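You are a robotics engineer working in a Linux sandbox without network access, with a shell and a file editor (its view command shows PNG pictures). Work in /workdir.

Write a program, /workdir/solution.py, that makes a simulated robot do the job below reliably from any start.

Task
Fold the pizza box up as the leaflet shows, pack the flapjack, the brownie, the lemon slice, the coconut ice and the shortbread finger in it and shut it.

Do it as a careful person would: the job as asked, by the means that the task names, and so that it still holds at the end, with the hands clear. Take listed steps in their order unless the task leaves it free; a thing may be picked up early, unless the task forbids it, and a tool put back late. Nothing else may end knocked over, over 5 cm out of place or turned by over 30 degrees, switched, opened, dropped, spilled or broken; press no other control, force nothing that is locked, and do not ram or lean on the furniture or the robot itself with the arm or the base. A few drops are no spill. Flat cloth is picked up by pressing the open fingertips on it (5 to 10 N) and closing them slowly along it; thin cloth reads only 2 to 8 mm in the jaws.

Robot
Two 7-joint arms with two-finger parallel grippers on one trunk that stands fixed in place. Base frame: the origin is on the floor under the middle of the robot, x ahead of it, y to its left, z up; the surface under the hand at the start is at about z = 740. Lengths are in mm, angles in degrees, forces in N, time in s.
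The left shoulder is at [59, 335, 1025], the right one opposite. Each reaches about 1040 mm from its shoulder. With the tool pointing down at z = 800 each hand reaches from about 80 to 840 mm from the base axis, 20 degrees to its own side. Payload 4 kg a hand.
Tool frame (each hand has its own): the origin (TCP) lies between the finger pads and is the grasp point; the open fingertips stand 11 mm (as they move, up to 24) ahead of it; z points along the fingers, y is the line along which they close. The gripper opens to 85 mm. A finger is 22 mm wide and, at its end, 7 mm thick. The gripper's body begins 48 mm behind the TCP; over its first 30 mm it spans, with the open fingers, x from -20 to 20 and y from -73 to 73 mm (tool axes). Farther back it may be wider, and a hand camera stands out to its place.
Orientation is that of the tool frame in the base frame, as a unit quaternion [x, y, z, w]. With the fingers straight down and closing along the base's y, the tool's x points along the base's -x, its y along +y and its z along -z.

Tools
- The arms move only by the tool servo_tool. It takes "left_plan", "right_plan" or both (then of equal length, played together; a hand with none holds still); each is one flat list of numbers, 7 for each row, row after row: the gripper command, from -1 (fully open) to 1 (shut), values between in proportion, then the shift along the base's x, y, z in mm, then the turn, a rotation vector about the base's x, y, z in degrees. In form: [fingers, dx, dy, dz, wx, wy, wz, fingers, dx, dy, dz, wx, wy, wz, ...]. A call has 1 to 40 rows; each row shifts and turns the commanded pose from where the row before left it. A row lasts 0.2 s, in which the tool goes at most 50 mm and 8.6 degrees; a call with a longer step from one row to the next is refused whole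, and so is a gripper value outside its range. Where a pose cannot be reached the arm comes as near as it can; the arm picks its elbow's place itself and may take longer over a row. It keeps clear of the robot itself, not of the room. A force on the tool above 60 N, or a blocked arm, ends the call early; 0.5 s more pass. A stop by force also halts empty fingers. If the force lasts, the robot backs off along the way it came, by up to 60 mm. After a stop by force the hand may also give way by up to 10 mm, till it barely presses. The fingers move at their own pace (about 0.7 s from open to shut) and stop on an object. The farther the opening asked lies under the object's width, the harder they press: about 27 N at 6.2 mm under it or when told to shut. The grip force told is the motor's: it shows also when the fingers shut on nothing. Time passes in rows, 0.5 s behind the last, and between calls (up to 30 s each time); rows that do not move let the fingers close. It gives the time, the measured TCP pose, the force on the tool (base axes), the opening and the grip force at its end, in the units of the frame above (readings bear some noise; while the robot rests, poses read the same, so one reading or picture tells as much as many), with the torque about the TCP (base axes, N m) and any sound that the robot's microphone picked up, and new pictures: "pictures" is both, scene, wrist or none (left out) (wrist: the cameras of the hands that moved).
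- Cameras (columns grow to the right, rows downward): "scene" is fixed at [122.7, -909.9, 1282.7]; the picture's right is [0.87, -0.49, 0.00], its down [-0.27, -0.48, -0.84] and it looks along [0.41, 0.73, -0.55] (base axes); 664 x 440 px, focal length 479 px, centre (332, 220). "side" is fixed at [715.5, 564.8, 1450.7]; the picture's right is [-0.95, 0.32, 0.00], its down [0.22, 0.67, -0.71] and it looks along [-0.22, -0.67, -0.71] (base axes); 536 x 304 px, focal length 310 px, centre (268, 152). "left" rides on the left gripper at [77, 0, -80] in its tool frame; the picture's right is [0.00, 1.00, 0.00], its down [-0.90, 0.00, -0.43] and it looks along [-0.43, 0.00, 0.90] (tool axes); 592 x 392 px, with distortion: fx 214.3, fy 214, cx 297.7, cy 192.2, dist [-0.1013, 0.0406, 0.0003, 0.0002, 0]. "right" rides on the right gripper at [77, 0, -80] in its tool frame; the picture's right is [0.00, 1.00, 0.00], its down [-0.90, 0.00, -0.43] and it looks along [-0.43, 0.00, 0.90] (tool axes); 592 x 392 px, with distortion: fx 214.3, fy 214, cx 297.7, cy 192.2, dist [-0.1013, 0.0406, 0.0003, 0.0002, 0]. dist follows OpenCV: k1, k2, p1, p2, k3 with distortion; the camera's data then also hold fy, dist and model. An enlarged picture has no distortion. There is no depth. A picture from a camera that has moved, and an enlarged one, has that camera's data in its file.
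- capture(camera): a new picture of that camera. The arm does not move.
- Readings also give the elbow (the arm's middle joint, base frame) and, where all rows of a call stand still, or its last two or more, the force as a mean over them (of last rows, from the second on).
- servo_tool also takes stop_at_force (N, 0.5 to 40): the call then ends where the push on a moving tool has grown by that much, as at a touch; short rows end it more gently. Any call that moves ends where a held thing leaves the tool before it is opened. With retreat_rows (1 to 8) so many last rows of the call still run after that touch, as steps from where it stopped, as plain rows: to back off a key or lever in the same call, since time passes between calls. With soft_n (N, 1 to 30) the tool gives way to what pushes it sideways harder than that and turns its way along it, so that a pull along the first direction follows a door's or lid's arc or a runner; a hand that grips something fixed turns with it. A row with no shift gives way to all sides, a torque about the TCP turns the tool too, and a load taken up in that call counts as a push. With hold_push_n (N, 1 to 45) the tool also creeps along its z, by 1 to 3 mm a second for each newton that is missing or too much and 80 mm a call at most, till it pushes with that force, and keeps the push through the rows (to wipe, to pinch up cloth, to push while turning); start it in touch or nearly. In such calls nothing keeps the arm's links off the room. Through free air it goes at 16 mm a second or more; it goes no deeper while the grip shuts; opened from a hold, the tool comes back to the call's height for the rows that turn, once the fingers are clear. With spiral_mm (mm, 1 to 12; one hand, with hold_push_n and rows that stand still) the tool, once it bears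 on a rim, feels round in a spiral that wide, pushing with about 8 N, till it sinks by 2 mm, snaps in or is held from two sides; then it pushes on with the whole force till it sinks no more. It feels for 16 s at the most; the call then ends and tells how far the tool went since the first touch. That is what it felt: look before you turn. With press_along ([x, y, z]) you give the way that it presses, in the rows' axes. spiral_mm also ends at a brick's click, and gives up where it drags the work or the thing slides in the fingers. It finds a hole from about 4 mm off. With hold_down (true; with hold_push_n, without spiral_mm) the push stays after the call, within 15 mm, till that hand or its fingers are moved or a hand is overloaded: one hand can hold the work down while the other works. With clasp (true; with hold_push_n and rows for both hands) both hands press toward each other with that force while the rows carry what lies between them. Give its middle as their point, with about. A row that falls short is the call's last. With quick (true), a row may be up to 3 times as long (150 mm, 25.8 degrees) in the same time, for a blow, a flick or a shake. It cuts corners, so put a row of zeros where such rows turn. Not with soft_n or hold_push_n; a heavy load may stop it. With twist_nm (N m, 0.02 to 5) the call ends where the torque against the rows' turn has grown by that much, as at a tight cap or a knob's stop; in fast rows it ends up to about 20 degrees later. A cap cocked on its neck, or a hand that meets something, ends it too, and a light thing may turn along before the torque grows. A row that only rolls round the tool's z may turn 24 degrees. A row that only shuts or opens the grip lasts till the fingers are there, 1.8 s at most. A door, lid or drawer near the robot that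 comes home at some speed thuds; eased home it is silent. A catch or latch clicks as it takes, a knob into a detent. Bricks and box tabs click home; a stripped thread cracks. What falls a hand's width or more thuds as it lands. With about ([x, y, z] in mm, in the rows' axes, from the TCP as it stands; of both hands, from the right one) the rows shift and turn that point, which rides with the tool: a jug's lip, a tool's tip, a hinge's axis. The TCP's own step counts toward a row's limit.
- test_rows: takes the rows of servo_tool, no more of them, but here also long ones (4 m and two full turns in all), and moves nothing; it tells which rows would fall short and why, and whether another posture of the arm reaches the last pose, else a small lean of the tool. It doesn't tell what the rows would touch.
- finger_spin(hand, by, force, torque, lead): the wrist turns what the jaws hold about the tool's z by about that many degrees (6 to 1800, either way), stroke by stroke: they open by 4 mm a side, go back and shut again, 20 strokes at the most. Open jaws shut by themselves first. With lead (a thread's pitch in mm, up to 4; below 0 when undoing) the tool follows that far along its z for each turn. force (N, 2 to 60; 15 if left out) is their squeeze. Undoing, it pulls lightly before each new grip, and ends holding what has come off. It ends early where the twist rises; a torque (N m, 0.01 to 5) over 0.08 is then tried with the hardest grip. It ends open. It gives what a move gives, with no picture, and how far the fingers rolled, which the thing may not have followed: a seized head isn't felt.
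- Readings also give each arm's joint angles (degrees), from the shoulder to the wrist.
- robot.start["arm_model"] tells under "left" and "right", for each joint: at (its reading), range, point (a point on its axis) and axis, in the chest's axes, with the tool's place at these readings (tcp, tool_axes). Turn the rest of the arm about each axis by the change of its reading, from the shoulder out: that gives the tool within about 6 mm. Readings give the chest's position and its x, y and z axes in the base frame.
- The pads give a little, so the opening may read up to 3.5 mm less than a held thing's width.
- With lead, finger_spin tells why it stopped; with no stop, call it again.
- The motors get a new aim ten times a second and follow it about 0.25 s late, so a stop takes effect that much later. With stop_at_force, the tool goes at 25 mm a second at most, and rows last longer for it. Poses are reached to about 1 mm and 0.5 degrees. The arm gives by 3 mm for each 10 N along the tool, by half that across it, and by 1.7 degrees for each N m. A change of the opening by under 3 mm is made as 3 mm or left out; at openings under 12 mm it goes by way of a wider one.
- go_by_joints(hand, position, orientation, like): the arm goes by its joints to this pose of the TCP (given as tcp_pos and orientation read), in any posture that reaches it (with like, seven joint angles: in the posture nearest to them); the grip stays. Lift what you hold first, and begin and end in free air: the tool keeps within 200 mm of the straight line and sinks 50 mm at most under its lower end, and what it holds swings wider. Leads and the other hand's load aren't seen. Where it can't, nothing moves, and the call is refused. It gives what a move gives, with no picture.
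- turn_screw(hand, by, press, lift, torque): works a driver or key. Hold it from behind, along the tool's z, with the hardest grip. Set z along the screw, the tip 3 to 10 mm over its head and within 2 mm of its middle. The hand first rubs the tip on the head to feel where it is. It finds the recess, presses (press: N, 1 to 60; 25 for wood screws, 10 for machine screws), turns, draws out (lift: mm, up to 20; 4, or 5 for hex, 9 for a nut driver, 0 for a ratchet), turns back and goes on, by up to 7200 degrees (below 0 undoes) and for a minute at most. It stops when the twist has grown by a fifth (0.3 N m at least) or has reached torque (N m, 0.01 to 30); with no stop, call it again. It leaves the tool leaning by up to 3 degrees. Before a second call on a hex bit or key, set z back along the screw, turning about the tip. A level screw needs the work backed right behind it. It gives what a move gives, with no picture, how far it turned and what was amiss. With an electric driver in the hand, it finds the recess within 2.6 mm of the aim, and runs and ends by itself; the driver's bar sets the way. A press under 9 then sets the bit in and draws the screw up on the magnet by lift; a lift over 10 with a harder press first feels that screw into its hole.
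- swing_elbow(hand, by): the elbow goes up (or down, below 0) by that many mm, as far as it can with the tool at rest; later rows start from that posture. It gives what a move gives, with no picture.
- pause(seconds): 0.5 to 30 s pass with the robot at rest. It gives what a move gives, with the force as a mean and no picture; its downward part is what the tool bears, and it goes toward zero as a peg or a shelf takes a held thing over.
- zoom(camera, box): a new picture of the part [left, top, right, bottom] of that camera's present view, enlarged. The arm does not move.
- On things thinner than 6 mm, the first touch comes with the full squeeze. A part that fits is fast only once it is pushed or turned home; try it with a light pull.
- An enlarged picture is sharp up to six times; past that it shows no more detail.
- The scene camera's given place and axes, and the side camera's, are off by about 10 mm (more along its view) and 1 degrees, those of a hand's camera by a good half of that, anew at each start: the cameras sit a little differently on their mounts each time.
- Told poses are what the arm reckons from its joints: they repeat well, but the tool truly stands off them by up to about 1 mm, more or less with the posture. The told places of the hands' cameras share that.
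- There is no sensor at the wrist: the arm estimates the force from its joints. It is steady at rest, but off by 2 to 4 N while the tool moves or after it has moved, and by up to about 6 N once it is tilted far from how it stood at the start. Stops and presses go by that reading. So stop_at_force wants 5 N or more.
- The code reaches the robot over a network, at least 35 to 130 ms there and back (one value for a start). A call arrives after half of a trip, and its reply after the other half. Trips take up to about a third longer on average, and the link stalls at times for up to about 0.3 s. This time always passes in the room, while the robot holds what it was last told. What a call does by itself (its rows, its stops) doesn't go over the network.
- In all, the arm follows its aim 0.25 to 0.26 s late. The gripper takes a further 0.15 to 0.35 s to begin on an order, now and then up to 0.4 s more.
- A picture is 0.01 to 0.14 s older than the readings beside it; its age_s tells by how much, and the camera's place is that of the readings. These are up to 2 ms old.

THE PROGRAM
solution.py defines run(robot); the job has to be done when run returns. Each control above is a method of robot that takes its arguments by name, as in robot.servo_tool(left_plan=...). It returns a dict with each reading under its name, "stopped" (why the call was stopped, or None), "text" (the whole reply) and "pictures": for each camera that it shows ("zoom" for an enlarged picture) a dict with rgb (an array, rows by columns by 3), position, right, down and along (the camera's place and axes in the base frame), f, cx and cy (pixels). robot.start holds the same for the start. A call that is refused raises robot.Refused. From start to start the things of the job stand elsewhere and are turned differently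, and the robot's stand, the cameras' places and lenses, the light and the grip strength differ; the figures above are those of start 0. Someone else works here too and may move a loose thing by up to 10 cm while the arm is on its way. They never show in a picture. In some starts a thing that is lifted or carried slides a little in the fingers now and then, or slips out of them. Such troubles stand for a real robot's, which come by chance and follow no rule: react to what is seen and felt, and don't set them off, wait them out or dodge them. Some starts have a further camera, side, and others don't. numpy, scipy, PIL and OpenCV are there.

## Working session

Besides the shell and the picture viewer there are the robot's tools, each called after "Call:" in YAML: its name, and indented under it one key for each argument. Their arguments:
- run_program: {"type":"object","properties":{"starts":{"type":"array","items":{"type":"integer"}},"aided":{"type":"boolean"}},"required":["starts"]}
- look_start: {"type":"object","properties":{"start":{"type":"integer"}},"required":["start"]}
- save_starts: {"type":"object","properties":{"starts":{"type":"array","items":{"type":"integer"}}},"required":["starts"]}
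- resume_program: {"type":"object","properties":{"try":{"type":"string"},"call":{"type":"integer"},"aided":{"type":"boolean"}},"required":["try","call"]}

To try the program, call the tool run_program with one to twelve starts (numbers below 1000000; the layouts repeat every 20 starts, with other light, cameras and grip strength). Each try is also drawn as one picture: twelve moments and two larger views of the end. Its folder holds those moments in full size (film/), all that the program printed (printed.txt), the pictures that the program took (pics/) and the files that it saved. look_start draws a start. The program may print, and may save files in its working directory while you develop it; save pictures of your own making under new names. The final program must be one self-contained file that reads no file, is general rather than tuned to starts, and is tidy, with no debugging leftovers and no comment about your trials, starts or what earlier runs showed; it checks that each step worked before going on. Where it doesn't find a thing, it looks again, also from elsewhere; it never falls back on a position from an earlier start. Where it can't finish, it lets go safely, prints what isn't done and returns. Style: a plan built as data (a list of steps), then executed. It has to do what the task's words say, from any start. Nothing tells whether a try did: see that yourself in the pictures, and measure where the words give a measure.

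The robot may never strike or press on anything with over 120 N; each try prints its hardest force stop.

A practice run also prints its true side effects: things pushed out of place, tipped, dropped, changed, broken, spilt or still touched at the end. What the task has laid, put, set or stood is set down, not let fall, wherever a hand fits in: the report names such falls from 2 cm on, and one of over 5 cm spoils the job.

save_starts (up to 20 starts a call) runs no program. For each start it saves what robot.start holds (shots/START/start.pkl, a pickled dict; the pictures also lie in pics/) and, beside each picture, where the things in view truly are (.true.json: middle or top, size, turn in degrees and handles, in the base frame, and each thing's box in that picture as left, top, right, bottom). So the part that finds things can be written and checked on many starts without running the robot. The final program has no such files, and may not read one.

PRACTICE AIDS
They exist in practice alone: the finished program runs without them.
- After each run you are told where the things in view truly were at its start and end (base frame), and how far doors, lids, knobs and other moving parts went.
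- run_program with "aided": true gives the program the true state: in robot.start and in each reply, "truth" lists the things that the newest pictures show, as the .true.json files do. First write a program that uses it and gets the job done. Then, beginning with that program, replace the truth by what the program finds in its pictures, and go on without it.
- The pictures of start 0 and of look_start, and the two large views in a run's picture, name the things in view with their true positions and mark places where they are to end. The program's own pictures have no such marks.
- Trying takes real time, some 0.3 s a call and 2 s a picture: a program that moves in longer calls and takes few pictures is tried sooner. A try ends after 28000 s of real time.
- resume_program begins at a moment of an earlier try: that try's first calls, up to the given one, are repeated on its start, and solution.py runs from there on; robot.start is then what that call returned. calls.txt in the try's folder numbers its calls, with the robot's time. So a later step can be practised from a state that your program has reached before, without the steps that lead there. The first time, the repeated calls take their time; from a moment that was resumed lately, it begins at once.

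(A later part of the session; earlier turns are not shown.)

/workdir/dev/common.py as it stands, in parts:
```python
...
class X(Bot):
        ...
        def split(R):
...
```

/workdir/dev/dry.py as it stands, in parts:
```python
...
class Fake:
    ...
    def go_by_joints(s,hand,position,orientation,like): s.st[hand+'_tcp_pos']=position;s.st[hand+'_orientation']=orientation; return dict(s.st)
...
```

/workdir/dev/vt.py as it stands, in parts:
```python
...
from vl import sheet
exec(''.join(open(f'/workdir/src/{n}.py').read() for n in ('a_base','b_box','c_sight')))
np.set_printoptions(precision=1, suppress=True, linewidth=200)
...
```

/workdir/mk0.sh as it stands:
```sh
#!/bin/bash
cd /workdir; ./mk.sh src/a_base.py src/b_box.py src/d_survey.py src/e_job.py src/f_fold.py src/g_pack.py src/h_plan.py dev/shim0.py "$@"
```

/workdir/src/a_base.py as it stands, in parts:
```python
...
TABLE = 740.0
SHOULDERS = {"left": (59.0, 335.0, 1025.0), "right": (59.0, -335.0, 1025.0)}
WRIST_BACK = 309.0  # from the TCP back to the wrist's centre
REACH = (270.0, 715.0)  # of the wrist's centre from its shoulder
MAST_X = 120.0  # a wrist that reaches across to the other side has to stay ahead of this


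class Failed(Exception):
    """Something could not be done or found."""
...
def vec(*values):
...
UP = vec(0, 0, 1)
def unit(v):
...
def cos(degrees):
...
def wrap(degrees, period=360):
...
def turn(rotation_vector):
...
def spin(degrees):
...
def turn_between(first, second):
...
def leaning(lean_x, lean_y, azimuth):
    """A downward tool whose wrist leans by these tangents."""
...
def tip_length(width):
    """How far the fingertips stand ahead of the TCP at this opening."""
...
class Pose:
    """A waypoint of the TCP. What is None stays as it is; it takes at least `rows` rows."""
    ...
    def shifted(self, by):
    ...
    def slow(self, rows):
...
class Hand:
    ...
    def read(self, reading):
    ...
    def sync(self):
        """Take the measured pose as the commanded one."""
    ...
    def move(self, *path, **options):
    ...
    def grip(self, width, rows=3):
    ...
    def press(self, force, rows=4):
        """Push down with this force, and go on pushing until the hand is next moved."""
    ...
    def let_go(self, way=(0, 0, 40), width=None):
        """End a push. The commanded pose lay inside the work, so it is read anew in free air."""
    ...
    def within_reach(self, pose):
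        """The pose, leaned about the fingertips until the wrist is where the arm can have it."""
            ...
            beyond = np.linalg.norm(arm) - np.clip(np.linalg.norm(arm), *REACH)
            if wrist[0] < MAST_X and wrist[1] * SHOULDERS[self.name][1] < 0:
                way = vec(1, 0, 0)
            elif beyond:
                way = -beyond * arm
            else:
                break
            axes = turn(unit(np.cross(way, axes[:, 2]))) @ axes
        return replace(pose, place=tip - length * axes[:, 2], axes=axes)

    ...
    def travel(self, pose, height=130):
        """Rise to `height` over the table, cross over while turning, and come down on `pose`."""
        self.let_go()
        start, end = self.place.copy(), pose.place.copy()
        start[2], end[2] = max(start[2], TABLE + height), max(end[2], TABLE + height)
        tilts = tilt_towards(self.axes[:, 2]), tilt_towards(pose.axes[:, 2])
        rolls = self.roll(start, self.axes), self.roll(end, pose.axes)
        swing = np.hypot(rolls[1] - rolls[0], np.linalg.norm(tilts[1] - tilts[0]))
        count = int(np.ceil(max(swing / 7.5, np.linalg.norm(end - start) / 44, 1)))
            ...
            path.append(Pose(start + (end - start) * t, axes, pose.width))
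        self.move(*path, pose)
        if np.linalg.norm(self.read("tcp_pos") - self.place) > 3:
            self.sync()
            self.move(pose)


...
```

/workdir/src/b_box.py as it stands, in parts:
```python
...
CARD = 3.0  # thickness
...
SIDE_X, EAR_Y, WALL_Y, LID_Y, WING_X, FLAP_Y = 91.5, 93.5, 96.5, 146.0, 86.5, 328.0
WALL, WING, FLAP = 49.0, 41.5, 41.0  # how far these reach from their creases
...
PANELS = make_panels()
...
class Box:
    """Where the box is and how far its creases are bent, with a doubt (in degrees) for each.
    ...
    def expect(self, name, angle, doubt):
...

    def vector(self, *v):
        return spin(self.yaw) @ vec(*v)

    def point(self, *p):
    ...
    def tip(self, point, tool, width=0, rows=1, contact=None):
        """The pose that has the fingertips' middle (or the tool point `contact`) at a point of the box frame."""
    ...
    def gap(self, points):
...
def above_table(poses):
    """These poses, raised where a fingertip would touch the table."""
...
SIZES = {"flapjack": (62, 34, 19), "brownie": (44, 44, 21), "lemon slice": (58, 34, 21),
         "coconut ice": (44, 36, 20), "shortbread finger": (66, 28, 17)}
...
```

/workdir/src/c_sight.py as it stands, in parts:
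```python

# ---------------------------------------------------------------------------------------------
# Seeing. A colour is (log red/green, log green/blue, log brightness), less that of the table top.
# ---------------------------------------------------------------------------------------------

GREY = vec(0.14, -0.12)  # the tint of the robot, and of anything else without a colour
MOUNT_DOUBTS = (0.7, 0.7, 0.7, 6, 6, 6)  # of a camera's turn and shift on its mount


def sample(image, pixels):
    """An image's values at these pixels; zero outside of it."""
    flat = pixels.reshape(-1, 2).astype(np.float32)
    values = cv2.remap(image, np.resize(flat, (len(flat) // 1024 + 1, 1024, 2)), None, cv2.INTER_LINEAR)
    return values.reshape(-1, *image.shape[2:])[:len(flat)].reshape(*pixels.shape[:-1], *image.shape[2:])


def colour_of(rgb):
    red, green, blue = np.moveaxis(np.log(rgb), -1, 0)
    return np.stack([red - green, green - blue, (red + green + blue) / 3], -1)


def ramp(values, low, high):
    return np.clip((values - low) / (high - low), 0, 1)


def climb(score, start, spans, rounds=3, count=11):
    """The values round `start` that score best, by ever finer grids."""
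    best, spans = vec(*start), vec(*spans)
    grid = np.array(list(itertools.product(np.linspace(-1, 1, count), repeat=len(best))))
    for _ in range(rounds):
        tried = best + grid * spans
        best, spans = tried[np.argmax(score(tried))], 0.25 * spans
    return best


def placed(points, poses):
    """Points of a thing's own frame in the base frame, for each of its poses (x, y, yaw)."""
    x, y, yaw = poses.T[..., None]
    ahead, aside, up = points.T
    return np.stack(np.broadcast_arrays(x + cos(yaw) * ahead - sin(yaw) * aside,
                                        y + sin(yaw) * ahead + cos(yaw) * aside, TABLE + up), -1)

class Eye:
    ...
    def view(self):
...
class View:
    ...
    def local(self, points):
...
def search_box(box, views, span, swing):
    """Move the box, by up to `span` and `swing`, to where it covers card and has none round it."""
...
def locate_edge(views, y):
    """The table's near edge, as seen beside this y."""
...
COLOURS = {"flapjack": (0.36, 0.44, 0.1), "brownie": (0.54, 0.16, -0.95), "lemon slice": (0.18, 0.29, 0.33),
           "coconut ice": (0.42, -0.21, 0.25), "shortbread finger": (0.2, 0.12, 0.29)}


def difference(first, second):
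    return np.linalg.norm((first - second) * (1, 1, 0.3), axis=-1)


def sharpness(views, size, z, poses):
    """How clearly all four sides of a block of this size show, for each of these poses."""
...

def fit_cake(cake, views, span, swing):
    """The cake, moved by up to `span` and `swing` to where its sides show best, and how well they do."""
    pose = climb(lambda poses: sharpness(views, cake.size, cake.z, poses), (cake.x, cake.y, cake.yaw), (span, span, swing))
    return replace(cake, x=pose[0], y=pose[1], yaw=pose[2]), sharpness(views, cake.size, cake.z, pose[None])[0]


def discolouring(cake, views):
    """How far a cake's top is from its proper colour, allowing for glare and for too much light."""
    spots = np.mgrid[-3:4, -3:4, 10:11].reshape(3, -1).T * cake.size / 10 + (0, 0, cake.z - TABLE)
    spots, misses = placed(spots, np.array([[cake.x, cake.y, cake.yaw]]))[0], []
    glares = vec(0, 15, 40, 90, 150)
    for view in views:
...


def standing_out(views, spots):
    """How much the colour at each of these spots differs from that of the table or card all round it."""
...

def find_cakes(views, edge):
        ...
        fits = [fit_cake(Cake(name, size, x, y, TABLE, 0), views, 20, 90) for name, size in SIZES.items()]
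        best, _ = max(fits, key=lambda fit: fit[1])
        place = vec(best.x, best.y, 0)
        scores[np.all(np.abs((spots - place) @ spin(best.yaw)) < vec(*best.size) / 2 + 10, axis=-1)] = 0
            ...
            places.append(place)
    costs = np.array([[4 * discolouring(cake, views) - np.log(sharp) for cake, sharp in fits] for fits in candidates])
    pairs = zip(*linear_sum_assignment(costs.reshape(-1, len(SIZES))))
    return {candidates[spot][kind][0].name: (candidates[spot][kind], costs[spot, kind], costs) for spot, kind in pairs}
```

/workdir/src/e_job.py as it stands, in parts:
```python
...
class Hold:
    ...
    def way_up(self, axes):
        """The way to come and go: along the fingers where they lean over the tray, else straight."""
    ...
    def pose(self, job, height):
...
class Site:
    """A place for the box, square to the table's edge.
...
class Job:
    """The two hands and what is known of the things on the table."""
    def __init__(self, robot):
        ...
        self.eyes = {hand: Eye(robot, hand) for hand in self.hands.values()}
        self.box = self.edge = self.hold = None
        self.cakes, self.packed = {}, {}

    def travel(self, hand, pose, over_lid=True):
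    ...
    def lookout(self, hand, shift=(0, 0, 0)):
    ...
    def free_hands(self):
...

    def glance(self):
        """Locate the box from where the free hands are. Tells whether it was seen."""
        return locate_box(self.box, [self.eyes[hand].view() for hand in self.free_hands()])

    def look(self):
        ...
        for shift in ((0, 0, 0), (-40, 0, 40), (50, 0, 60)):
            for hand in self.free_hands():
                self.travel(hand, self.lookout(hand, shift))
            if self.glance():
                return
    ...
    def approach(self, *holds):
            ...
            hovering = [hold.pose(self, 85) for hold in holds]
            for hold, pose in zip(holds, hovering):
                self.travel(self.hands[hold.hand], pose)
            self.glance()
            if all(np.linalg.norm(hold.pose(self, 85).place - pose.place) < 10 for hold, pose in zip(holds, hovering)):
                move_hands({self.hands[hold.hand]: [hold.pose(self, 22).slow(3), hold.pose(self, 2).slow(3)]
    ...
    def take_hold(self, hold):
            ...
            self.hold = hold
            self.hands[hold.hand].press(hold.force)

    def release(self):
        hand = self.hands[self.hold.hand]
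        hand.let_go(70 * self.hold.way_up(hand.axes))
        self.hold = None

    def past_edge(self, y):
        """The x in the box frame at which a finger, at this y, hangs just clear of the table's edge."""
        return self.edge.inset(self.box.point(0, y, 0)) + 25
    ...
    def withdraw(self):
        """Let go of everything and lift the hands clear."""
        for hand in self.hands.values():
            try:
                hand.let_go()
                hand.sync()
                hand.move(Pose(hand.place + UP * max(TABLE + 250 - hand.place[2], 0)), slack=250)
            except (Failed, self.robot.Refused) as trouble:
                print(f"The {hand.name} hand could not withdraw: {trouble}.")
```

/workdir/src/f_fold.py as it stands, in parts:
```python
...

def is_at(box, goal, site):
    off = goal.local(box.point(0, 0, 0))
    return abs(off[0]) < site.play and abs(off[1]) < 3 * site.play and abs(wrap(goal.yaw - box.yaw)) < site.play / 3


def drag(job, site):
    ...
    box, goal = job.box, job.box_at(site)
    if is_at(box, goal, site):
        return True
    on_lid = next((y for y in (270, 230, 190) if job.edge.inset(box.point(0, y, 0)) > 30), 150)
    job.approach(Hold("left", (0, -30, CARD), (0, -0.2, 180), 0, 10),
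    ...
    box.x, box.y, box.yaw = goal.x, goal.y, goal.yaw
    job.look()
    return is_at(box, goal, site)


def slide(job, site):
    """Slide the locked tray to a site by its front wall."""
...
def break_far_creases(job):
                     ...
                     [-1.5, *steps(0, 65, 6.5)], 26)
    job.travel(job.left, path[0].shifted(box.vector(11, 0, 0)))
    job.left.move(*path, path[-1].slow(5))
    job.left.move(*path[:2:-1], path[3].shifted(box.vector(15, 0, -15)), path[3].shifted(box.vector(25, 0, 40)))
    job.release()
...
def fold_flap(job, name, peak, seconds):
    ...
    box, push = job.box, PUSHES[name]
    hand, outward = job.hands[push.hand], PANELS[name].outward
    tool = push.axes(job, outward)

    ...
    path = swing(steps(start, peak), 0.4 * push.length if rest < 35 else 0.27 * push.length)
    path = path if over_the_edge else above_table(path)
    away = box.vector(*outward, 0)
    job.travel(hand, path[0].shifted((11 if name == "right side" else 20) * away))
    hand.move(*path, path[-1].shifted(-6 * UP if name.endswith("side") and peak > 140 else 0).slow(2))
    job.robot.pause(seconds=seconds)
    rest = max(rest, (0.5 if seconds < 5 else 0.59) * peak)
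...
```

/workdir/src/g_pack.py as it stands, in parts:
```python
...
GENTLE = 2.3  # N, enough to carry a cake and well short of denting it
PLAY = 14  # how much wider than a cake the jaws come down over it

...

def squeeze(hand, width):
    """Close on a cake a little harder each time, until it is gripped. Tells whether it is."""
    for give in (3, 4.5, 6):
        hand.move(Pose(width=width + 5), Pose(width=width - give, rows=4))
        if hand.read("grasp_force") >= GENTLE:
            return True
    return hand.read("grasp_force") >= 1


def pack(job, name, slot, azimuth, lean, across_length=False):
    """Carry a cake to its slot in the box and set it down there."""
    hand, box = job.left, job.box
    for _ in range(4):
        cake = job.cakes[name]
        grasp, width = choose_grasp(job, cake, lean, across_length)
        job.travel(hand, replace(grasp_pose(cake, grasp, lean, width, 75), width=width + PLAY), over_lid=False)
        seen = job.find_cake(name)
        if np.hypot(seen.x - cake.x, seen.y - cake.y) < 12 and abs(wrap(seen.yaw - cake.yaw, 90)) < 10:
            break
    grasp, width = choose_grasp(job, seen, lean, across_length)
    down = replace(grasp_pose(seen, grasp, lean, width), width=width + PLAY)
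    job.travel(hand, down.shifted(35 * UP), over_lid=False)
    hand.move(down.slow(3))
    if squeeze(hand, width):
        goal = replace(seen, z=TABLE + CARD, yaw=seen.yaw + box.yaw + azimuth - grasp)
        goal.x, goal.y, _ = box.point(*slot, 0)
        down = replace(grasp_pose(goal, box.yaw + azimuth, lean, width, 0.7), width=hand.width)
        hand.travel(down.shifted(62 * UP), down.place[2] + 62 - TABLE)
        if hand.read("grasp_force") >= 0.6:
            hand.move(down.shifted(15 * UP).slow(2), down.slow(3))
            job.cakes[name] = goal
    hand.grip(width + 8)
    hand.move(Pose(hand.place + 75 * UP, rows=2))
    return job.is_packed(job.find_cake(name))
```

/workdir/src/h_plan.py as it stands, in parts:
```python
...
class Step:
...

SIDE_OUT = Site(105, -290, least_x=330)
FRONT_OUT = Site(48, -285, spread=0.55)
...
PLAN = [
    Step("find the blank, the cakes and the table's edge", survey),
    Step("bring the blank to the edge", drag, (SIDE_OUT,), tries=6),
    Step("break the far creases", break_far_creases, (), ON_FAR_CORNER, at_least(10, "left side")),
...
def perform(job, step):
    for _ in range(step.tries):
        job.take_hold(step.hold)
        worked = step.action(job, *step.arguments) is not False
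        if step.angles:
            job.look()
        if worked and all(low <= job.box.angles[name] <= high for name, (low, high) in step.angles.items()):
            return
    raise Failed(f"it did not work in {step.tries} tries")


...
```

```bash
cd /workdir; python3 - <<'E'
def sub(p,*pairs):
    p='/workdir/src/'+p; s=open(p).read()
    for a,b in pairs:
        assert s.count(a)==1,(p,a,s.count(a)); s=s.replace(a,b)
    open(p,'w').write(s)
sub('a_base.py',
("MAST_X = 120.0  # a wrist that reaches across to the other side has to stay ahead of this\n","PLATFORM_X = 182.5  # under the table top, a finger has to stay this far from the robot\n"),
('''            if wrist[0] < MAST_X and wrist[1] * SHOULDERS[self.name][1] < 0:
                way = vec(1, 0, 0)
            elif beyond:
                way = -beyond * arm
            else:
                break
            axes = turn(unit(np.cross(way, axes[:, 2]))) @ axes
''','''            if not beyond:
                break
            axes = turn(unit(np.cross(-beyond * arm, axes[:, 2]))) @ axes
'''),
('''        self.move(*path, pose)
        if np.linalg.norm(self.read("tcp_pos") - self.place) > 3:
''','''        if end[2] > pose.place[2] and pose.width < self.width:
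            self.move(*path)  # the arm plans a whole call for the opening that it starts with
            path = []
        self.move(*path, pose)
        if np.linalg.norm(self.read("tcp_pos") - self.place) > 3:
'''),
('''        self.let_go()
        start, end = self.place.copy(), pose.place.copy()
''','''        self.let_go()
        if (np.linalg.norm(pose.place - self.place) < 3 and np.linalg.norm(turn_between(self.axes, pose.axes)) < 1
                and pose.width == self.width):
            return
        start, end = self.place.copy(), pose.place.copy()
'''))
sub('c_sight.py',
('''    costs = np.array([[4 * discolouring(cake, views) - np.log(sharp) for cake, sharp in fits] for fits in candidates])
    pairs = zip(*linear_sum_assignment(costs.reshape(-1, len(SIZES))))
    return {candidates[spot][kind][0].name: (candidates[spot][kind], costs[spot, kind], costs) for spot, kind in pairs}
''','''    misfits = np.array([[misfit for _, misfit in fits] for fits in candidates]).reshape(-1, len(SIZES))
    chosen = [candidates[spot][kind] for spot, kind in zip(*linear_sum_assignment(misfits))]
    return {cake.name: cake for cake, misfit in chosen if misfit < WORST_MISFIT}
'''),
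("        best, _ = max(fits, key=lambda fit: fit[1])\n","        best, _ = min(fits, key=lambda fit: fit[1])\n"),
('''def difference(''','''WORST_MISFIT = 2.6


def difference('''),
('''0.12, 0.29)}


''','''0.12, 0.29)}
'''))
p='/workdir/src/c_sight.py'; s=open(p).read()
a=s.index('def fit_cake'); b=s.index('def discolouring'); c=s.index('def standing_out')
s=s[:a]+s[b:c]+'''def fit_cake(cake, views, span, swing):
    """The cake, moved by up to `span` and `swing` to where its sides show best, and how badly it fits there."""
    def score(poses):
        return sharpness(views, cake.size, cake.z, poses)

    x, y, yaw = pose = climb(score, (cake.x, cake.y, cake.yaw), (span, span, swing))
    cake = replace(cake, x=x, y=y, yaw=yaw)
    return cake, 4 * discolouring(cake, views) - np.log(score(pose[None])[0] / min(len(views), 2))


'''+s[c:]
open(p,'w').write(s)

sub('e_job.py',
("        self.box = self.edge = self.hold = None\n        self.cakes, self.packed = {}, {}\n","        self.box = self.edge = self.hold = None\n        self.cakes = {}\n"),
('''    def glance(self):
        """Locate the box from where the free hands are. Tells whether it was seen."""
        return locate_box(self.box, [self.eyes[hand].view() for hand in self.free_hands()])
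''','''    def views(self):
        return [self.eyes[hand].view() for hand in self.free_hands()]

    def glance(self):
        """Locate the box from where the free hands are. Tells whether it was seen."""
        return locate_box(self.box, self.views())

    def go_to(self, poses):
        """Take hands to their poses, first the one that makes room for the other."""
        for hand in sorted(poses, key=lambda hand: (hand.place[1] - poses[hand].place[1]) * SHOULDERS[hand.name][1]):
            self.travel(hand, poses[hand])
'''),
('''            for hand in self.free_hands():
                self.travel(hand, self.lookout(hand, shift))
''','''            self.go_to({hand: self.lookout(hand, shift) for hand in self.free_hands()})
'''),
('''            for hold, pose in zip(holds, hovering):
                self.travel(self.hands[hold.hand], pose)
            self.glance()
            if all(''','''            self.go_to({self.hands[hold.hand]: pose for hold, pose in zip(holds, hovering)})
            if not self.glance():
                self.look()
            elif all('''),
('''            self.hands[hold.hand].press(hold.force)
''','''            self.hands[hold.hand].press(hold.force)
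            if hold is ON_LID:
                self.box.rock("back wall", "base")
                self.look()
'''),
('''        hand.let_go(70 * self.hold.way_up(hand.axes))
        self.hold = None
''','''        hand.let_go(70 * self.hold.way_up(hand.axes))
        if self.hold is ON_LID:
            self.box.rock("base", "back wall")
        self.hold = None
'''),
('''        """Let go of everything and lift the hands clear."""
        for hand in self.hands.values():
            try:
                hand.let_go()
''','''        """Let go of everything and lift the hands clear."""
        for hand in sorted(self.hands.values(), key=lambda hand: hand.holding):
            try:
                if self.hold and self.hold.hand == hand.name:
                    self.release()
                hand.let_go()
'''))
sub('b_box.py',('''    def vector(self''','''    def rock(self, down, up):
        """The tray and the lid rock on the crease between them: as one comes down, the other goes up."""
        self.expect(up, self.angles[down], 10)
        self.expect(down, 0, 0)

    def vector(self'''))
sub('f_fold.py',
('''def is_at(box, goal, site):
    off = goal.local(box.point(0, 0, 0))
    return abs(off[0]) < site.play and abs(off[1]) < 3 * site.play and abs(wrap(goal.yaw - box.yaw)) < site.play / 3
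''','''def is_at(box, goal, play):
    off = goal.local(box.point(0, 0, 0))
    return bool(abs(off[0]) < play and abs(off[1]) < 3 * play and abs(wrap(goal.yaw - box.yaw)) < play / 3)


def over_edge(job, path, outward):
    """A way down to the start of a path that begins under an overhanging flap, clear of the robot's platform."""
    start = path[0]
    rim = start.place + (tip_length(0) - 20) * start.axes[:, 2]
    near_platform = outward[0] < -0.5 and rim[1] > -500
    beside = start.shifted(outward * (np.clip(rim[0] - PLATFORM_X, 4, 12) if near_platform else 14))
    return [beside.shifted(-30 * start.axes[:, 2]), beside.slow(2), *path]
'''),
('''    if is_at(box, goal, site):
        return True
    on_lid''','''    if is_at(box, goal, site.play):
        return True
    on_lid'''),
('''    if is_at(box, goal, site):
        return True
    job.approach(ROUND''','''    if is_at(box, goal, site.play):
        return True
    job.approach(ROUND'''),
('''    job.look()
    return is_at(box, goal, site)


def slide''','''    job.look()
    return is_at(box, goal, 1.3 * site.play)


def slide'''),
('''    job.look()
    return is_at(box, goal, site)


def break''','''    job.look()
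    return is_at(box, goal, 1.3 * site.play)


def break'''),
('''    job.travel(job.left, path[0].shifted(box.vector(11, 0, 0)))
    job.left.move(*path, path[-1].slow(5))
''','''    first, *way = over_edge(job, path, box.vector(1, 0, 0))
    job.travel(job.left, first)
    job.left.move(*way, path[-1].slow(5))
'''),
('''    hand, outward = job.hands[push.hand], PANELS[name].outward
''','''    if name == "lid flap":
        push = replace(push, crease=(np.clip(job.past_edge(FLAP_Y + FLAP), 66, 78), FLAP_Y))
    hand, outward = job.hands[push.hand], PANELS[name].outward
'''),
('''    path = path if over_the_edge else above_table(path)
    away = box.vector(*outward, 0)
    job.travel(hand, path[0].shifted((11 if name == "right side" else 20) * away))
    hand.move(*path, path[-1]''','''    path = path if over_the_edge else above_table(path)
    away = box.vector(*outward, 0)
    first, *way = over_edge(job, path, away) if over_the_edge and rest < 35 else [path[0].shifted(18 * away), *path]
    job.travel(hand, first)
    hand.move(*way, path[-1]'''))
open('/workdir/src/d_survey.py','w').write('''

# ---------------------------------------------------------------------------------------------
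# Finding things
# ---------------------------------------------------------------------------------------------

POSTURE = [-15, 28, -45, 85, 20, 75, 55]  # joint angles from which either arm reaches all over the box


def find_blank(job):
    """Bring both arms into their working posture, high over the table, and look for the blank."""
    for x, y, z in ((0, 0, 0), (-40, -60, 50), (40, 60, 50)):
        for hand, place, azimuth in ((job.left, (470, 60, 1030), 270), (job.right, (450, -330, 1030), 90)):
            orientation = Rotation.from_matrix(leaning(0, 0, azimuth)).as_quat().tolist()
            position = np.add(place, (x, y, z)).tolist()
            hand.reply = job.robot.go_by_joints(hand=hand.name, position=position, orientation=orientation, like=POSTURE)
            hand.sync()
        views, job.box = job.views(), Box(460, -220, 175)
        search_box(job.box, views, 200, 50)
        if fit_box(replace(job.box), views, list(job.eyes.values()), (12, 9, 6, 4))[0] > 80:
            return True
    return False


def calibrate(job):
    """Work out from the flat blank, seen two ways round, how the cameras truly sit. Then find the table's edge."""
    box, views = job.box, []
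    across = {hand: hand.within_reach(box.tip((0, y, 230), leaning(0, y / 1500, azimuth), 85))
              for hand, y, azimuth in ((job.left, -150, 90), (job.right, 170, 270))}
    for poses in (across, {hand: job.lookout(hand) for hand in across}):
        job.go_to(poses)
        views += job.views()
    search_box(box, views[2:], 130, 35)
    count, share = fit_box(box, views, list(job.eyes.values()), (12, 9, 9, 6, 4, 3, 3))
    job.edge = locate_edge(views, box.y)
    return bool(count > 400 and share > 0.92)


def count_cakes(job):
    """Look over the left part of the table, from ever more places, until all the cakes are found."""
    hand, views = job.left, []
    for inset, y, azimuth in ((190, job.box.y + 160, 360), (170, 40, 270), (190, 90, 360), (100, 120, 300), (260, -20, 320)):
        job.travel(hand, hand.within_reach(Pose(vec(job.edge.x + inset, y, 1020), leaning(0, 0, azimuth), 85)))
        views.append(job.eyes[hand].view())
        if len(views) > 2 and len(cakes := find_cakes(views, job.edge)) == len(SIZES):
            job.cakes = cakes
            return
    raise Failed("not all of the cakes are to be seen")


def spot_cake(job, name):
    """Find a cake near where it should be, from where the left hand is. Tells whether it was there."""
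    cake = job.cakes[name]
    cake.z = TABLE + CARD * (job.box.gap([(cake.x, cake.y)]) < 0)
    seen, misfit = fit_cake(cake, [job.eyes[job.left].view()], 20, 20)
    if misfit > WORST_MISFIT:
        return False
    job.cakes[name] = seen
    return bool(np.hypot(seen.x - cake.x, seen.y - cake.y) < 12 and abs(wrap(seen.yaw - cake.yaw)) < 12)
''')
p='/workdir/src/g_pack.py'; s=open(p).read()
a=s.index('def squeeze')
s=s[:a]+'''def squeeze(hand, width):
    """Close on a cake a little harder each time, until it is gripped. Tells whether it is."""
    for give in (-1.5, 3, 4.5, 6):
        hand.move(Pose(width=width + 5), Pose(width=width - give, rows=4))
        if hand.read("grasp_force") >= GENTLE:
            return True
    return bool(hand.read("grasp_force") >= 1)


def reach_cake(job, name, lean, across_length):
    """Bring the open jaws down round a cake, once it has been seen under them. Returns the grasp."""
    hand = job.left
    for attempt in range(6):
        cake = job.cakes[name]
        azimuth, width = choose_grasp(job, cake, lean, across_length)
        job.travel(hand, replace(grasp_pose(cake, azimuth, lean, width, 75), width=width + PLAY), over_lid=False)
        if spot_cake(job, name):
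            azimuth += job.cakes[name].yaw - cake.yaw
            down = replace(grasp_pose(job.cakes[name], azimuth, lean, width), width=width + PLAY)
            hand.move(down.shifted(35 * UP).slow(2), down.slow(3))
            return azimuth, width
        if job.cakes[name] is cake or attempt % 2:
            count_cakes(job)
    raise Failed(f"the {name} does not stay in its place")


def pack(job, name, slot, azimuth, lean, across_length=False):
    """Carry a cake to its slot in the box and set it down there."""
    hand, box = job.left, job.box
    grasp, width = reach_cake(job, name, lean, across_length)
    cake, held = job.cakes[name], squeeze(hand, width)

    def in_slot():
        x, y, z = box.point(*slot, CARD)
        return replace(cake, x=x, y=y, z=z, yaw=cake.yaw + box.yaw + azimuth - grasp)

    def over_slot(height):
        return replace(grasp_pose(in_slot(), box.yaw + azimuth, lean, width, height), width=hand.width)

    for _ in range(3 if held else 0):
        hand.travel(over_slot(CARRY), over_slot(CARRY).place[2] - TABLE)
        job.glance()
        held = hand.read("grasp_force") >= 0.6
        if not held or np.linalg.norm(over_slot(CARRY).place - hand.place) < 8:
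            break
    if held:
        hand.move(over_slot(CARRY))
        held = hand.read("grasp_force") >= 0.6
    if held:
        hand.move(over_slot(16).slow(2))
        held = hand.read("grasp_force") >= 0.6
    if held:
        hand.move(over_slot(0.7).slow(3))
        job.cakes[name] = in_slot()
    hand.grip(width + 8)
    hand.move(Pose(vec(*hand.place[:2], TABLE + 105), rows=2))
    if not (held and spot_cake(job, name)):
        count_cakes(job)
    return bool(held and job.is_packed(job.cakes[name]))
'''
s=s.replace("PLAY = 14 ","CARRY = 60  # how high over the base a cake is carried\nPLAY = 14 ")
open(p,'w').write(s)
sub('h_plan.py',
("SIDE_OUT = Site(105, -290, least_x=330)","SIDE_OUT = Site(105, -290, least_x=337, play=4)"),
('''    Step("find the blank, the cakes and the table's edge", survey),
''','''    Step("find the blank", find_blank, tries=1),
    Step("measure the cameras and the table's edge", calibrate),
    Step("find the cakes", count_cakes),
'''),
('''    for _ in range(step.tries):
        job.take_hold(step.hold)
        worked = step.action(job, *step.arguments) is not False
        if step.angles:
            job.look()
        if worked and all(low <= job.box.angles[name] <= high for name, (low, high) in step.angles.items()):
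            return
    raise Failed(f"it did not work in {step.tries} tries")
''','''    reason = "it did not come out right"
    for _ in range(step.tries):
        try:
            job.take_hold(step.hold)
            worked = step.action(job, *step.arguments) is not False
            if step.angles:
                job.look()
        except Failed as trouble:
            worked, reason = False, str(trouble)
            job.withdraw()
            job.box.doubts.update(dict.fromkeys(step.angles, 30))
            job.look()
        if worked and all(low <= job.box.angles[name] <= high for name, (low, high) in step.angles.items()):
            return
    raise Failed(reason)
'''))
E
cat > dev/shim1.py <<'E'


# ---- logging shim (the program does not use the truth)
import pickle, time
np.set_printoptions(precision=1, suppress=True, linewidth=200)
SH={'right side':'RS','left side':'LS','right front ear':'RF','left front ear':'LF','right back ear':'RB','left back ear':'LB','front wall':'FW','wall top':'WT','inner wall':'IW','back wall':'BW','lid':'LID','right lid wing':'RW','left lid wing':'LW','lid flap':'FL','base':'B'}
def log(*a):
    with open('log.txt','a') as f: print(*a,file=f)
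def tt(r): return {t['name'].replace('pizza box ',''):t for t in r.get('truth',[])}
def tpose(T):
    t=T['pizza box']; yaw=t['yaw']
    ys=[np.degrees(np.arctan2(*(np.array(v['axis'])[1::-1])))+o for k,o in(('back wall',0),('front wall',180),('right side',90),('left side',-90)) if (v:=T.get(k))]
    yaw+=np.mean([0]+[(y-yaw+180)%360-180 for y in ys]); c=vec(*t['centre'])+spin(yaw)@vec(0,-96.5*(1-cos(t['tilt'])),0)
    return c[0],c[1],yaw%360,t['tilt']
class Spy:
    def __init__(s,r): s.r=r; s.n=N0; s.T={}; s.new={}; s.start=r.start; s.Refused=r.Refused; s.step=''; s.T.update(tt(r.start)); s.pics=[]; s.t=0; s.states={}; s.job=None
    def __getattr__(s,k):
        f=getattr(s.r,k)
        def g(**kw):
            r=f(**kw); s.n+=1; s.T.update(tt(r)); s.t=r.get('time_s',s.t)
            if k!='capture': s.new={}
            else: s.new.update(tt(r))
            if r['stopped'] and ('held thing' not in r['stopped'] or s.step.startswith('pack')): log(f'   [{s.n}] stop:',r['stopped'][:90])
            for l in r['text'].split('\n'):
                if 'heard' in l or 'short' in l: log(f'   [{s.n}]',l.replace('out of reach, approached as far as the arm can','')[:150])
            if k=='capture':
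                p=dict(r['pictures'][kw['camera']]); p['rgb']=cv2.imencode('.png',p['rgb'])[1]
                s.pics.append(dict(n=s.n,step=s.step,cam=kw['camera'],pic=p,truth=dict(s.T),box=s.job.box and pickle.loads(pickle.dumps(s.job.box.__dict__))))
            return r
        return g
SPY=[None]; N0=0
_lb=locate_box; _fb=fit_box; LAST=[0]
def fit_box(*a,**k):
    LAST[0]=r=_fb(*a,**k); return r
def locate_box(box,views):
    old=vec(box.x,box.y,box.yaw); oa=dict(box.angles); od=dict(box.doubts); ok=_lb(box,views); T=SPY[0].new
    ch=[f"{SH[k]}={box.angles[k]:.0f}"+(f"({T[k]['now']:.0f})" if k in T else '') for k in SH if od[k]>=10 or abs(box.angles[k]-oa[k])>6]
    new=vec(box.x,box.y,box.yaw); err=new-tpose(T)[:3] if 'pizza box' in T else np.zeros(3); err[2]=wrap(err[2])
    bad=np.abs(err*(1,1,3)).max()>2.5
    if ch or np.abs(new-old).max()>2 or not ok or bad or LAST[0][1]<0.85: log(f'   [{SPY[0].n}] {"box" if ok else "LOST"} {box.x:.0f},{box.y:.0f}/{box.yaw:.1f} d={(new-old).round()} q={LAST[0][0]:.0f}/{LAST[0][1]:.2f}',f'ERR={err}' if bad else '',*ch)
    return ok
_fc=fit_cake
def fit_cake(cake,views,span,swing):
    c,m=_fc(cake,views,span,swing); T=SPY[0].T
    if swing<90: log(f'   [{SPY[0].n}] {c.name[:4]} misfit {m:.2f} d={vec(c.x-cake.x,c.y-cake.y,c.yaw-cake.yaw)}',f"err={vec(c.x,c.y)-T[c.name]['centre'][:2]}" if c.name in T else '')
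    return c,m
_fcs=find_cakes
def find_cakes(views,edge):
    C=_fcs(views,edge); T=SPY[0].T
    log(f'   [{SPY[0].n}] cakes',*[f"{n[:2]} {c.x:.0f},{c.y:.0f} m{_fc(c,views,0,0)[1]:.1f}"+(f" e{np.hypot(*(vec(c.x,c.y)-T[n]['centre'][:2])):.0f}" if n in T else '') for n,c in C.items()]); return C
_perform=perform; _run=run
def perform(job,step):
    s=job.robot; s.job=job; s.step=step.name; log(f'{step.name} @{s.n}')
    s.states[s.n]=pickle.loads(pickle.dumps(dict(step=step.name,box=job.box and job.box.__dict__,edge=job.edge and (job.edge.x,job.edge.slope),cakes={k:c.__dict__ for k,c in job.cakes.items()},
        hold=next((k for k,v in globals().items() if v is job.hold and isinstance(v,Hold)),None),eyes={e.name:(e.mount,e.table) for e in job.eyes.values()},
        hands={h.name:(h.place,h.axes,h.width,h.holding) for h in job.hands.values()})))
    _perform(job,step)
    if step.action is calibrate: log('   mounts',*[e.mount for e in job.eyes.values()],f'edge {job.edge.x:.0f} {job.edge.slope:.4f} box {job.box.x:.0f},{job.box.y:.0f}/{job.box.yaw:.1f} q={LAST[0][0]:.0f}/{LAST[0][1]:.2f}',vec(job.box.x,job.box.y,job.box.yaw)-tpose(s.T)[:3] if 'pizza box' in s.T else '')
_wd=Job.withdraw
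def withdraw(job):
    import sys; log('   WITHDRAW',sys.exc_info()[1]); _wd(job)
Job.withdraw=withdraw
_mh=move_hands
def move_hands(paths,**kw):
    want={h:[p for p in path if p.place is not None] for h,path in paths.items()}
    r=_mh(paths,**kw)
    for h,path in want.items():
        ds=[np.linalg.norm(p.place-WRIST_BACK*p.axes[:,2]-SHOULDERS[h.name]) for p in path if p.axes is not None]
        if ds and (min(ds)<245 or max(ds)>735): log(f'   [{SPY[0].n}] reach {h.name} {min(ds):.0f}..{max(ds):.0f}')
        e=np.linalg.norm(h.read('tcp_pos')-h.place); ea=np.linalg.norm(turn_between(Rotation.from_quat(h.read('orientation')).as_matrix(),h.axes))
        if (e>6 or ea>4) and not h.holding: log(f'   [{SPY[0].n}] off {h.name} {e:.0f}/{ea:.0f}',h.read('joint angles').round(),h.read('ft_force'))
    return r
def run(robot):
    SPY[0]=s=Spy(robot); t0=time.time()
    try: _run(s)
    finally:
        log('end',s.n,s.t,'real',round(time.time()-t0)); pickle.dump(dict(pics=s.pics,states=s.states),open('data.pkl','wb'))
E
cat > mk1.sh <<'E'
#!/bin/bash
cd /workdir; ./mk.sh src/a_base.py src/b_box.py src/c_sight.py src/e_job.py src/d_survey.py src/f_fold.py src/g_pack.py src/h_plan.py dev/shim1.py "$@"
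E
cat > mkf.sh <<'E'
#!/bin/bash
cd /workdir; ./mk.sh src/a_base.py src/b_box.py src/c_sight.py src/e_job.py src/d_survey.py src/f_fold.py src/g_pack.py src/h_plan.py
E
chmod +x mk1.sh mkf.sh; ./mk1.sh; python3 -c "import solution"; python3 -m pyflakes solution.py 2>/dev/null | head
```

```text
(no output)
```

Call:
run_program:
  starts: [18,0,17]
  aided: true

```text
start 18: the program ran to its end; ended at 142 s after 88 calls; force stops 0; side effects: none; picture: runs/039_start18/film.png
truly, at the start (base frame, mm): pizza box middle [403.0, -225.0, 741.0], turned 178.0 degrees; flapjack middle [342.0, 68.0, 749.0], turned -125.0 degrees; pizza box inside top [403.0, -226.0, 743.0], turned 178.0 degrees; brownie middle [510.0, 254.0, 750.0], turned -6.0 degrees; lemon slice middle [380.0, 163.0, 750.0], turned -110.0 degrees; coconut ice middle [308.0, 254.0, 750.0], turned -76.0 degrees; shortbread finger middle [484.0, 134.0, 748.0], turned 51.0 degrees; pizza box front wall middle [407.0, -104.0, 741.0], turned to -0.0 degrees (shut 90.0, open 0.0); pizza box wall top middle [408.0, -77.0, 741.0], turned to -0.0 degrees (shut 90.0, open 0.0); pizza box left front ear middle [523.0, -107.0, 741.0], turned to -0.0 degrees (shut 90.0, open 0.0); pizza box inner wall middle [410.0, -50.0, 741.0], turned to 0.0 degrees (shut 90.0, open 0.0); pizza box left side middle [518.0, -229.0, 741.0], turned to 0.0 degrees (shut 90.0, open 0.0); pizza box right front ear middle [292.0, -98.0, 741.0], turned to -0.0 degrees (shut 90.0, open 0.0); pizza box right side middle [287.0, -220.0, 741.0], turned to 0.0 degrees (shut 90.0, open 0.0); box leaflet middle [743.0, -140.0, 873.0], turned -96.0 degrees; pizza box back wall middle [398.0, -345.0, 741.0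], turned to -0.0 degrees (shut 90.0, open 0.0)
truly, at the end (base frame, mm): pizza box middle [342.0, -292.0, 742.0], turned 179.0 degrees; flapjack middle [342.0, 68.0, 749.0], turned -125.0 degrees; pizza box inside top [342.0, -294.0, 743.0], turned 179.0 degrees; brownie middle [510.0, 254.0, 750.0], turned -6.0 degrees; lemon slice middle [380.0, 163.0, 750.0], turned -110.0 degrees; coconut ice middle [308.0, 254.0, 750.0], turned -76.0 degrees; shortbread finger middle [484.0, 134.0, 748.0], turned 51.0 degrees; pizza box wall top middle [343.0, -144.0, 742.0], turned to 0.0 degrees (shut 90.0, open 0.0); pizza box inner wall middle [343.0, -117.0, 742.0], turned to 0.0 degrees (shut 90.0, open 0.0); pizza box front wall middle [343.0, -171.0, 742.0], turned to 0.0 degrees (shut 90.0, open 0.0); pizza box back wall middle [341.0, -413.0, 742.0], turned to -0.0 degrees (shut 90.0, open 0.0); pizza box lid middle [340.0, -528.0, 742.0], turned to 0.0 degrees (shut 90.0, open 0.0); pizza box right front ear middle [227.0, -169.0, 742.0], turned to 0.0 degrees (shut 90.0, open 0.0); pizza box right lid wing middle [234.0, -531.0, 742.0], turned to 0.0 degrees (shut 90.0, open 0.0); pizza box right back ear middle [225.0, -411.0, 742.0], turned to 0.0 degrees (shut 90.0, open 0.0); pizza box left front ear middle [458.0, -171.0, 742.0], turned to 0.0 degrees (shut 90.0, open 0.0)
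truly, parts that move: pizza box front wall turns from 90 (shut) to 0 (open) degrees: -0 at the start, -0 to -0 on the way, 0 at the end; pizza box wall top turns from 90 (shut) to 0 (open) degrees: -0 at the start, -0 to -0 on the way, 0 at the end; pizza box left front ear turns from 90 (shut) to 0 (open) degrees: -0 at the start, -0 to -0 on the way, 0 at the end; pizza box inner wall turns from 90 (shut) to 0 (open) degrees: 0 at the start, 0 to 0 on the way, 0 at the end; pizza box left side turns from 90 (shut) to 0 (open) degrees: 0 at the start, 0 to 0 on the way, 0 at the end; pizza box right front ear turns from 90 (shut) to 0 (open) degrees: -0 at the start, -0 to -0 on the way, 0 at the end; pizza box right side turns from 90 (shut) to 0 (open) degrees: 0 at the start, 0 to 0 on the way, 0 at the end; pizza box back wall turns from 90 (shut) to 0 (open) degrees: -0 at the start, -0 to -0 on the way, -0 at the end
Could not break the far creases: the left hand fell short of its goal.
Not done: break the far creases; set the blank back to the edge; raise the right side; set the right side upright; raise the left side; set the left side upright; fold the back ears in; fold the front ears in; bring the front panels over the edge; raise the front wall; roll the inner wall down and lock it; bring the lid's wing over the edge; press the back ears home; raise the back wall; fold the left wing; fold the right wing; raise the lid's flap; fold the lid's flap over; slide the box back onto the table; pack the flapjack; pack the brownie; pack the lemon slice; pack the coconut ice; pack the shortbread finger; bring the box between the hands; shut the lid

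start 0: the program ran to its end; ended at 148 s after 110 calls; force stops 0; side effects: none; picture: runs/039_start0/film.png
truly, at the start (base frame, mm): pizza box middle [543.0, -259.0, 741.0], turned 143.0 degrees; flapjack middle [649.0, 249.0, 749.0], turned 63.0 degrees; pizza box inside top [542.0, -260.0, 743.0], turned 143.0 degrees; brownie middle [488.0, 184.0, 750.0], turned 104.0 degrees; lemon slice middle [507.0, 18.0, 750.0], turned -170.0 degrees; coconut ice middle [630.0, 157.0, 750.0], turned -179.0 degrees; shortbread finger middle [676.0, 99.0, 748.0], turned 16.0 degrees; pizza box right side middle [450.0, -190.0, 741.0], turned to 0.0 degrees (shut 90.0, open 0.0); pizza box back wall middle [471.0, -356.0, 741.0], turned to -0.0 degrees (shut 90.0, open 0.0); pizza box right back ear middle [379.0, -287.0, 741.0], turned to 0.0 degrees (shut 90.0, open 0.0); pizza box front wall middle [615.0, -162.0, 741.0], turned to -0.0 degrees (shut 90.0, open 0.0); pizza box right front ear middle [523.0, -92.0, 741.0], turned to -0.0 degrees (shut 90.0, open 0.0); pizza box left side middle [636.0, -328.0, 741.0], turned to -0.0 degrees (shut 90.0, open 0.0); pizza box wall top middle [632.0, -140.0, 741.0], turned to -0.0 degrees (shut 90.0, open 0.0); pizza box left back ear middle [564.0, -424.0, 741.0], turned to 0.0 degrees (shut 90.0, open 0.0); pizza box inner wall middle [648.0, -118.0, 741.0], turned to 0.0 degrees (shut 90.0, open 0.0)
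truly, at the end (base frame, mm): pizza box middle [486.0, -292.0, 742.0], turned 178.0 degrees; flapjack middle [649.0, 249.0, 749.0], turned 63.0 degrees; pizza box inside top [486.0, -293.0, 743.0], turned 178.0 degrees; brownie middle [488.0, 184.0, 750.0], turned 104.0 degrees; lemon slice middle [507.0, 18.0, 750.0], turned -170.0 degrees; coconut ice middle [630.0, 157.0, 750.0], turned -179.0 degrees; shortbread finger middle [676.0, 99.0, 748.0], turned 16.0 degrees; pizza box wall top middle [491.0, -143.0, 742.0], turned to -0.0 degrees (shut 90.0, open 0.0); pizza box inner wall middle [492.0, -117.0, 742.0], turned to -0.0 degrees (shut 90.0, open 0.0); pizza box front wall middle [490.0, -171.0, 742.0], turned to 0.0 degrees (shut 90.0, open 0.0); pizza box back wall middle [482.0, -412.0, 742.0], turned to -0.0 degrees (shut 90.0, open 0.0); pizza box lid middle [478.0, -528.0, 741.0], turned to 0.0 degrees (shut 90.0, open 0.0); pizza box right front ear middle [375.0, -165.0, 742.0], turned to 0.0 degrees (shut 90.0, open 0.0); pizza box right back ear middle [366.0, -408.0, 742.0], turned to 0.1 degrees (shut 90.0, open 0.0); pizza box right lid wing middle [372.0, -527.0, 742.0], turned to 0.1 degrees (shut 90.0, open 0.0); pizza box left lid wing middle [583.0, -535.0, 742.0], turned to 0.1 degrees (shut 90.0, open 0.0)
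truly, parts that move: pizza box right side turns from 90 (shut) to 0 (open) degrees: 0 at the start, 0 to 0.1 on the way, 0.1 at the end; pizza box back wall turns from 90 (shut) to 0 (open) degrees: -0 at the start, -0 to -0 on the way, -0 at the end; pizza box right back ear turns from 90 (shut) to 0 (open) degrees: 0 at the start, 0 to 0.1 on the way, 0.1 at the end; pizza box front wall turns from 90 (shut) to 0 (open) degrees: -0 at the start, -0 to -0 on the way, 0 at the end; pizza box right front ear turns from 90 (shut) to 0 (open) degrees: -0 at the start, -0 to -0 on the way, 0 at the end; pizza box left side turns from 90 (shut) to 0 (open) degrees: -0 at the start, -0 to 0.2 on the way, 0.2 at the end; pizza box wall top turns from 90 (shut) to 0 (open) degrees: -0 at the start, -0 to -0 on the way, -0 at the end; pizza box left back ear turns from 90 (shut) to 0 (open) degrees: 0 at the start, 0 to 0.1 on the way, 0.1 at the end
Could not bring the blank to the edge: it did not come out right.
Not done: bring the blank to the edge; break the far creases; set the blank back to the edge; raise the right side; set the right side upright; raise the left side; set the left side upright; fold the back ears in; fold the front ears in; bring the front panels over the edge; raise the front wall; roll the inner wall down and lock it; bring the lid's wing over the edge; press the back ears home; raise the back wall; fold the left wing; fold the right wing; raise the lid's flap; fold the lid's flap over; slide the box back onto the table; pack the flapjack; pack the brownie; pack the lemon slice; pack the coconut ice; pack the shortbread finger; bring the box between the hands; shut the lid

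start 17: the program ran to its end; ended at 142 s after 89 calls; force stops 0; side effects: none; picture: runs/039_start17/film.png
truly, at the start (base frame, mm): pizza box middle [396.0, -184.0, 741.0], turned -179.0 degrees; flapjack middle [294.0, 90.0, 749.0], turned -89.0 degrees; pizza box inside top [396.0, -186.0, 743.0], turned -179.0 degrees; brownie middle [559.0, 270.0, 750.0], turned 154.0 degrees; lemon slice middle [491.0, 137.0, 750.0], turned 53.0 degrees; coconut ice middle [552.0, 31.0, 750.0], turned -61.0 degrees; shortbread finger middle [317.0, 230.0, 748.0], turned 95.0 degrees; pizza box left side middle [512.0, -183.0, 741.0], turned to 0.0 degrees (shut 90.0, open 0.0); pizza box left front ear middle [511.0, -61.0, 741.0], turned to -0.0 degrees (shut 90.0, open 0.0); pizza box front wall middle [395.0, -63.0, 741.0], turned to -0.0 degrees (shut 90.0, open 0.0); pizza box left back ear middle [513.0, -303.0, 741.0], turned to 0.0 degrees (shut 90.0, open 0.0); pizza box wall top middle [395.0, -36.0, 741.0], turned to -0.0 degrees (shut 90.0, open 0.0); pizza box inner wall middle [395.0, -9.0, 741.0], turned to 0.0 degrees (shut 90.0, open 0.0); box leaflet middle [791.0, -171.0, 873.0], turned -88.0 degrees; pizza box back wall middle [398.0, -305.0, 741.0], turned to -0.0 degrees (shut 90.0, open 0.0); pizza box right side middle [281.0, -185.0, 741.0], turned to 0.0 degrees (shut 90.0, open 0.0)
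truly, at the end (base frame, mm): pizza box middle [341.0, -291.0, 742.0], turned -180.0 degrees; flapjack middle [294.0, 90.0, 749.0], turned -89.0 degrees; pizza box inside top [341.0, -292.0, 743.0], turned -180.0 degrees; brownie middle [559.0, 270.0, 750.0], turned 154.0 degrees; lemon slice middle [491.0, 137.0, 750.0], turned 53.0 degrees; coconut ice middle [552.0, 31.0, 750.0], turned -61.0 degrees; shortbread finger middle [317.0, 230.0, 748.0], turned 95.0 degrees; pizza box wall top middle [341.0, -143.0, 742.0], turned to 0.0 degrees (shut 90.0, open 0.0); pizza box inner wall middle [341.0, -116.0, 742.0], turned to 0.0 degrees (shut 90.0, open 0.0); pizza box front wall middle [341.0, -170.0, 742.0], turned to 0.0 degrees (shut 90.0, open 0.0); pizza box back wall middle [341.0, -412.0, 742.0], turned to -0.0 degrees (shut 90.0, open 0.0); pizza box lid middle [341.0, -527.0, 742.0], turned to 0.0 degrees (shut 90.0, open 0.0); pizza box right front ear middle [225.0, -168.0, 742.0], turned to 0.0 degrees (shut 90.0, open 0.0); pizza box right lid wing middle [235.0, -530.0, 742.0], turned to 0.0 degrees (shut 90.0, open 0.0); pizza box right back ear middle [226.0, -411.0, 742.0], turned to 0.0 degrees (shut 90.0, open 0.0); pizza box left front ear middle [456.0, -168.0, 742.0], turned to 0.2 degrees (shut 90.0, open 0.0)
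truly, parts that move: pizza box left side turns from 90 (shut) to 0 (open) degrees: 0 at the start, 0 to 0.1 on the way, 0 at the end; pizza box left front ear turns from 90 (shut) to 0 (open) degrees: -0 at the start, -0 to 0.2 on the way, 0.2 at the end; pizza box front wall turns from 90 (shut) to 0 (open) degrees: -0 at the start, -0 to -0 on the way, 0 at the end; pizza box left back ear turns from 90 (shut) to 0 (open) degrees: 0 at the start, 0 to 0 on the way, -0 at the end; pizza box wall top turns from 90 (shut) to 0 (open) degrees: -0 at the start, -0 to -0 on the way, 0 at the end; pizza box inner wall turns from 90 (shut) to 0 (open) degrees: 0 at the start, 0 to 0 on the way, 0 at the end; pizza box back wall turns from 90 (shut) to 0 (open) degrees: -0 at the start, -0 to -0 on the way, -0 at the end; pizza box right side turns from 90 (shut) to 0 (open) degrees: 0 at the start, 0 to 0 on the way, 0 at the end
Could not break the far creases: the left hand fell short of its goal.
Not done: break the far creases; set the blank back to the edge; raise the right side; set the right side upright; raise the left side; set the left side upright; fold the back ears in; fold the front ears in; bring the front panels over the edge; raise the front wall; roll the inner wall down and lock it; bring the lid's wing over the edge; press the back ears home; raise the back wall; fold the left wing; fold the right wing; raise the lid's flap; fold the lid's flap over; slide the box back onto the table; pack the flapjack; pack the brownie; pack the lemon slice; pack the coconut ice; pack the shortbread finger; bring the box between the hands; shut the lid
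```

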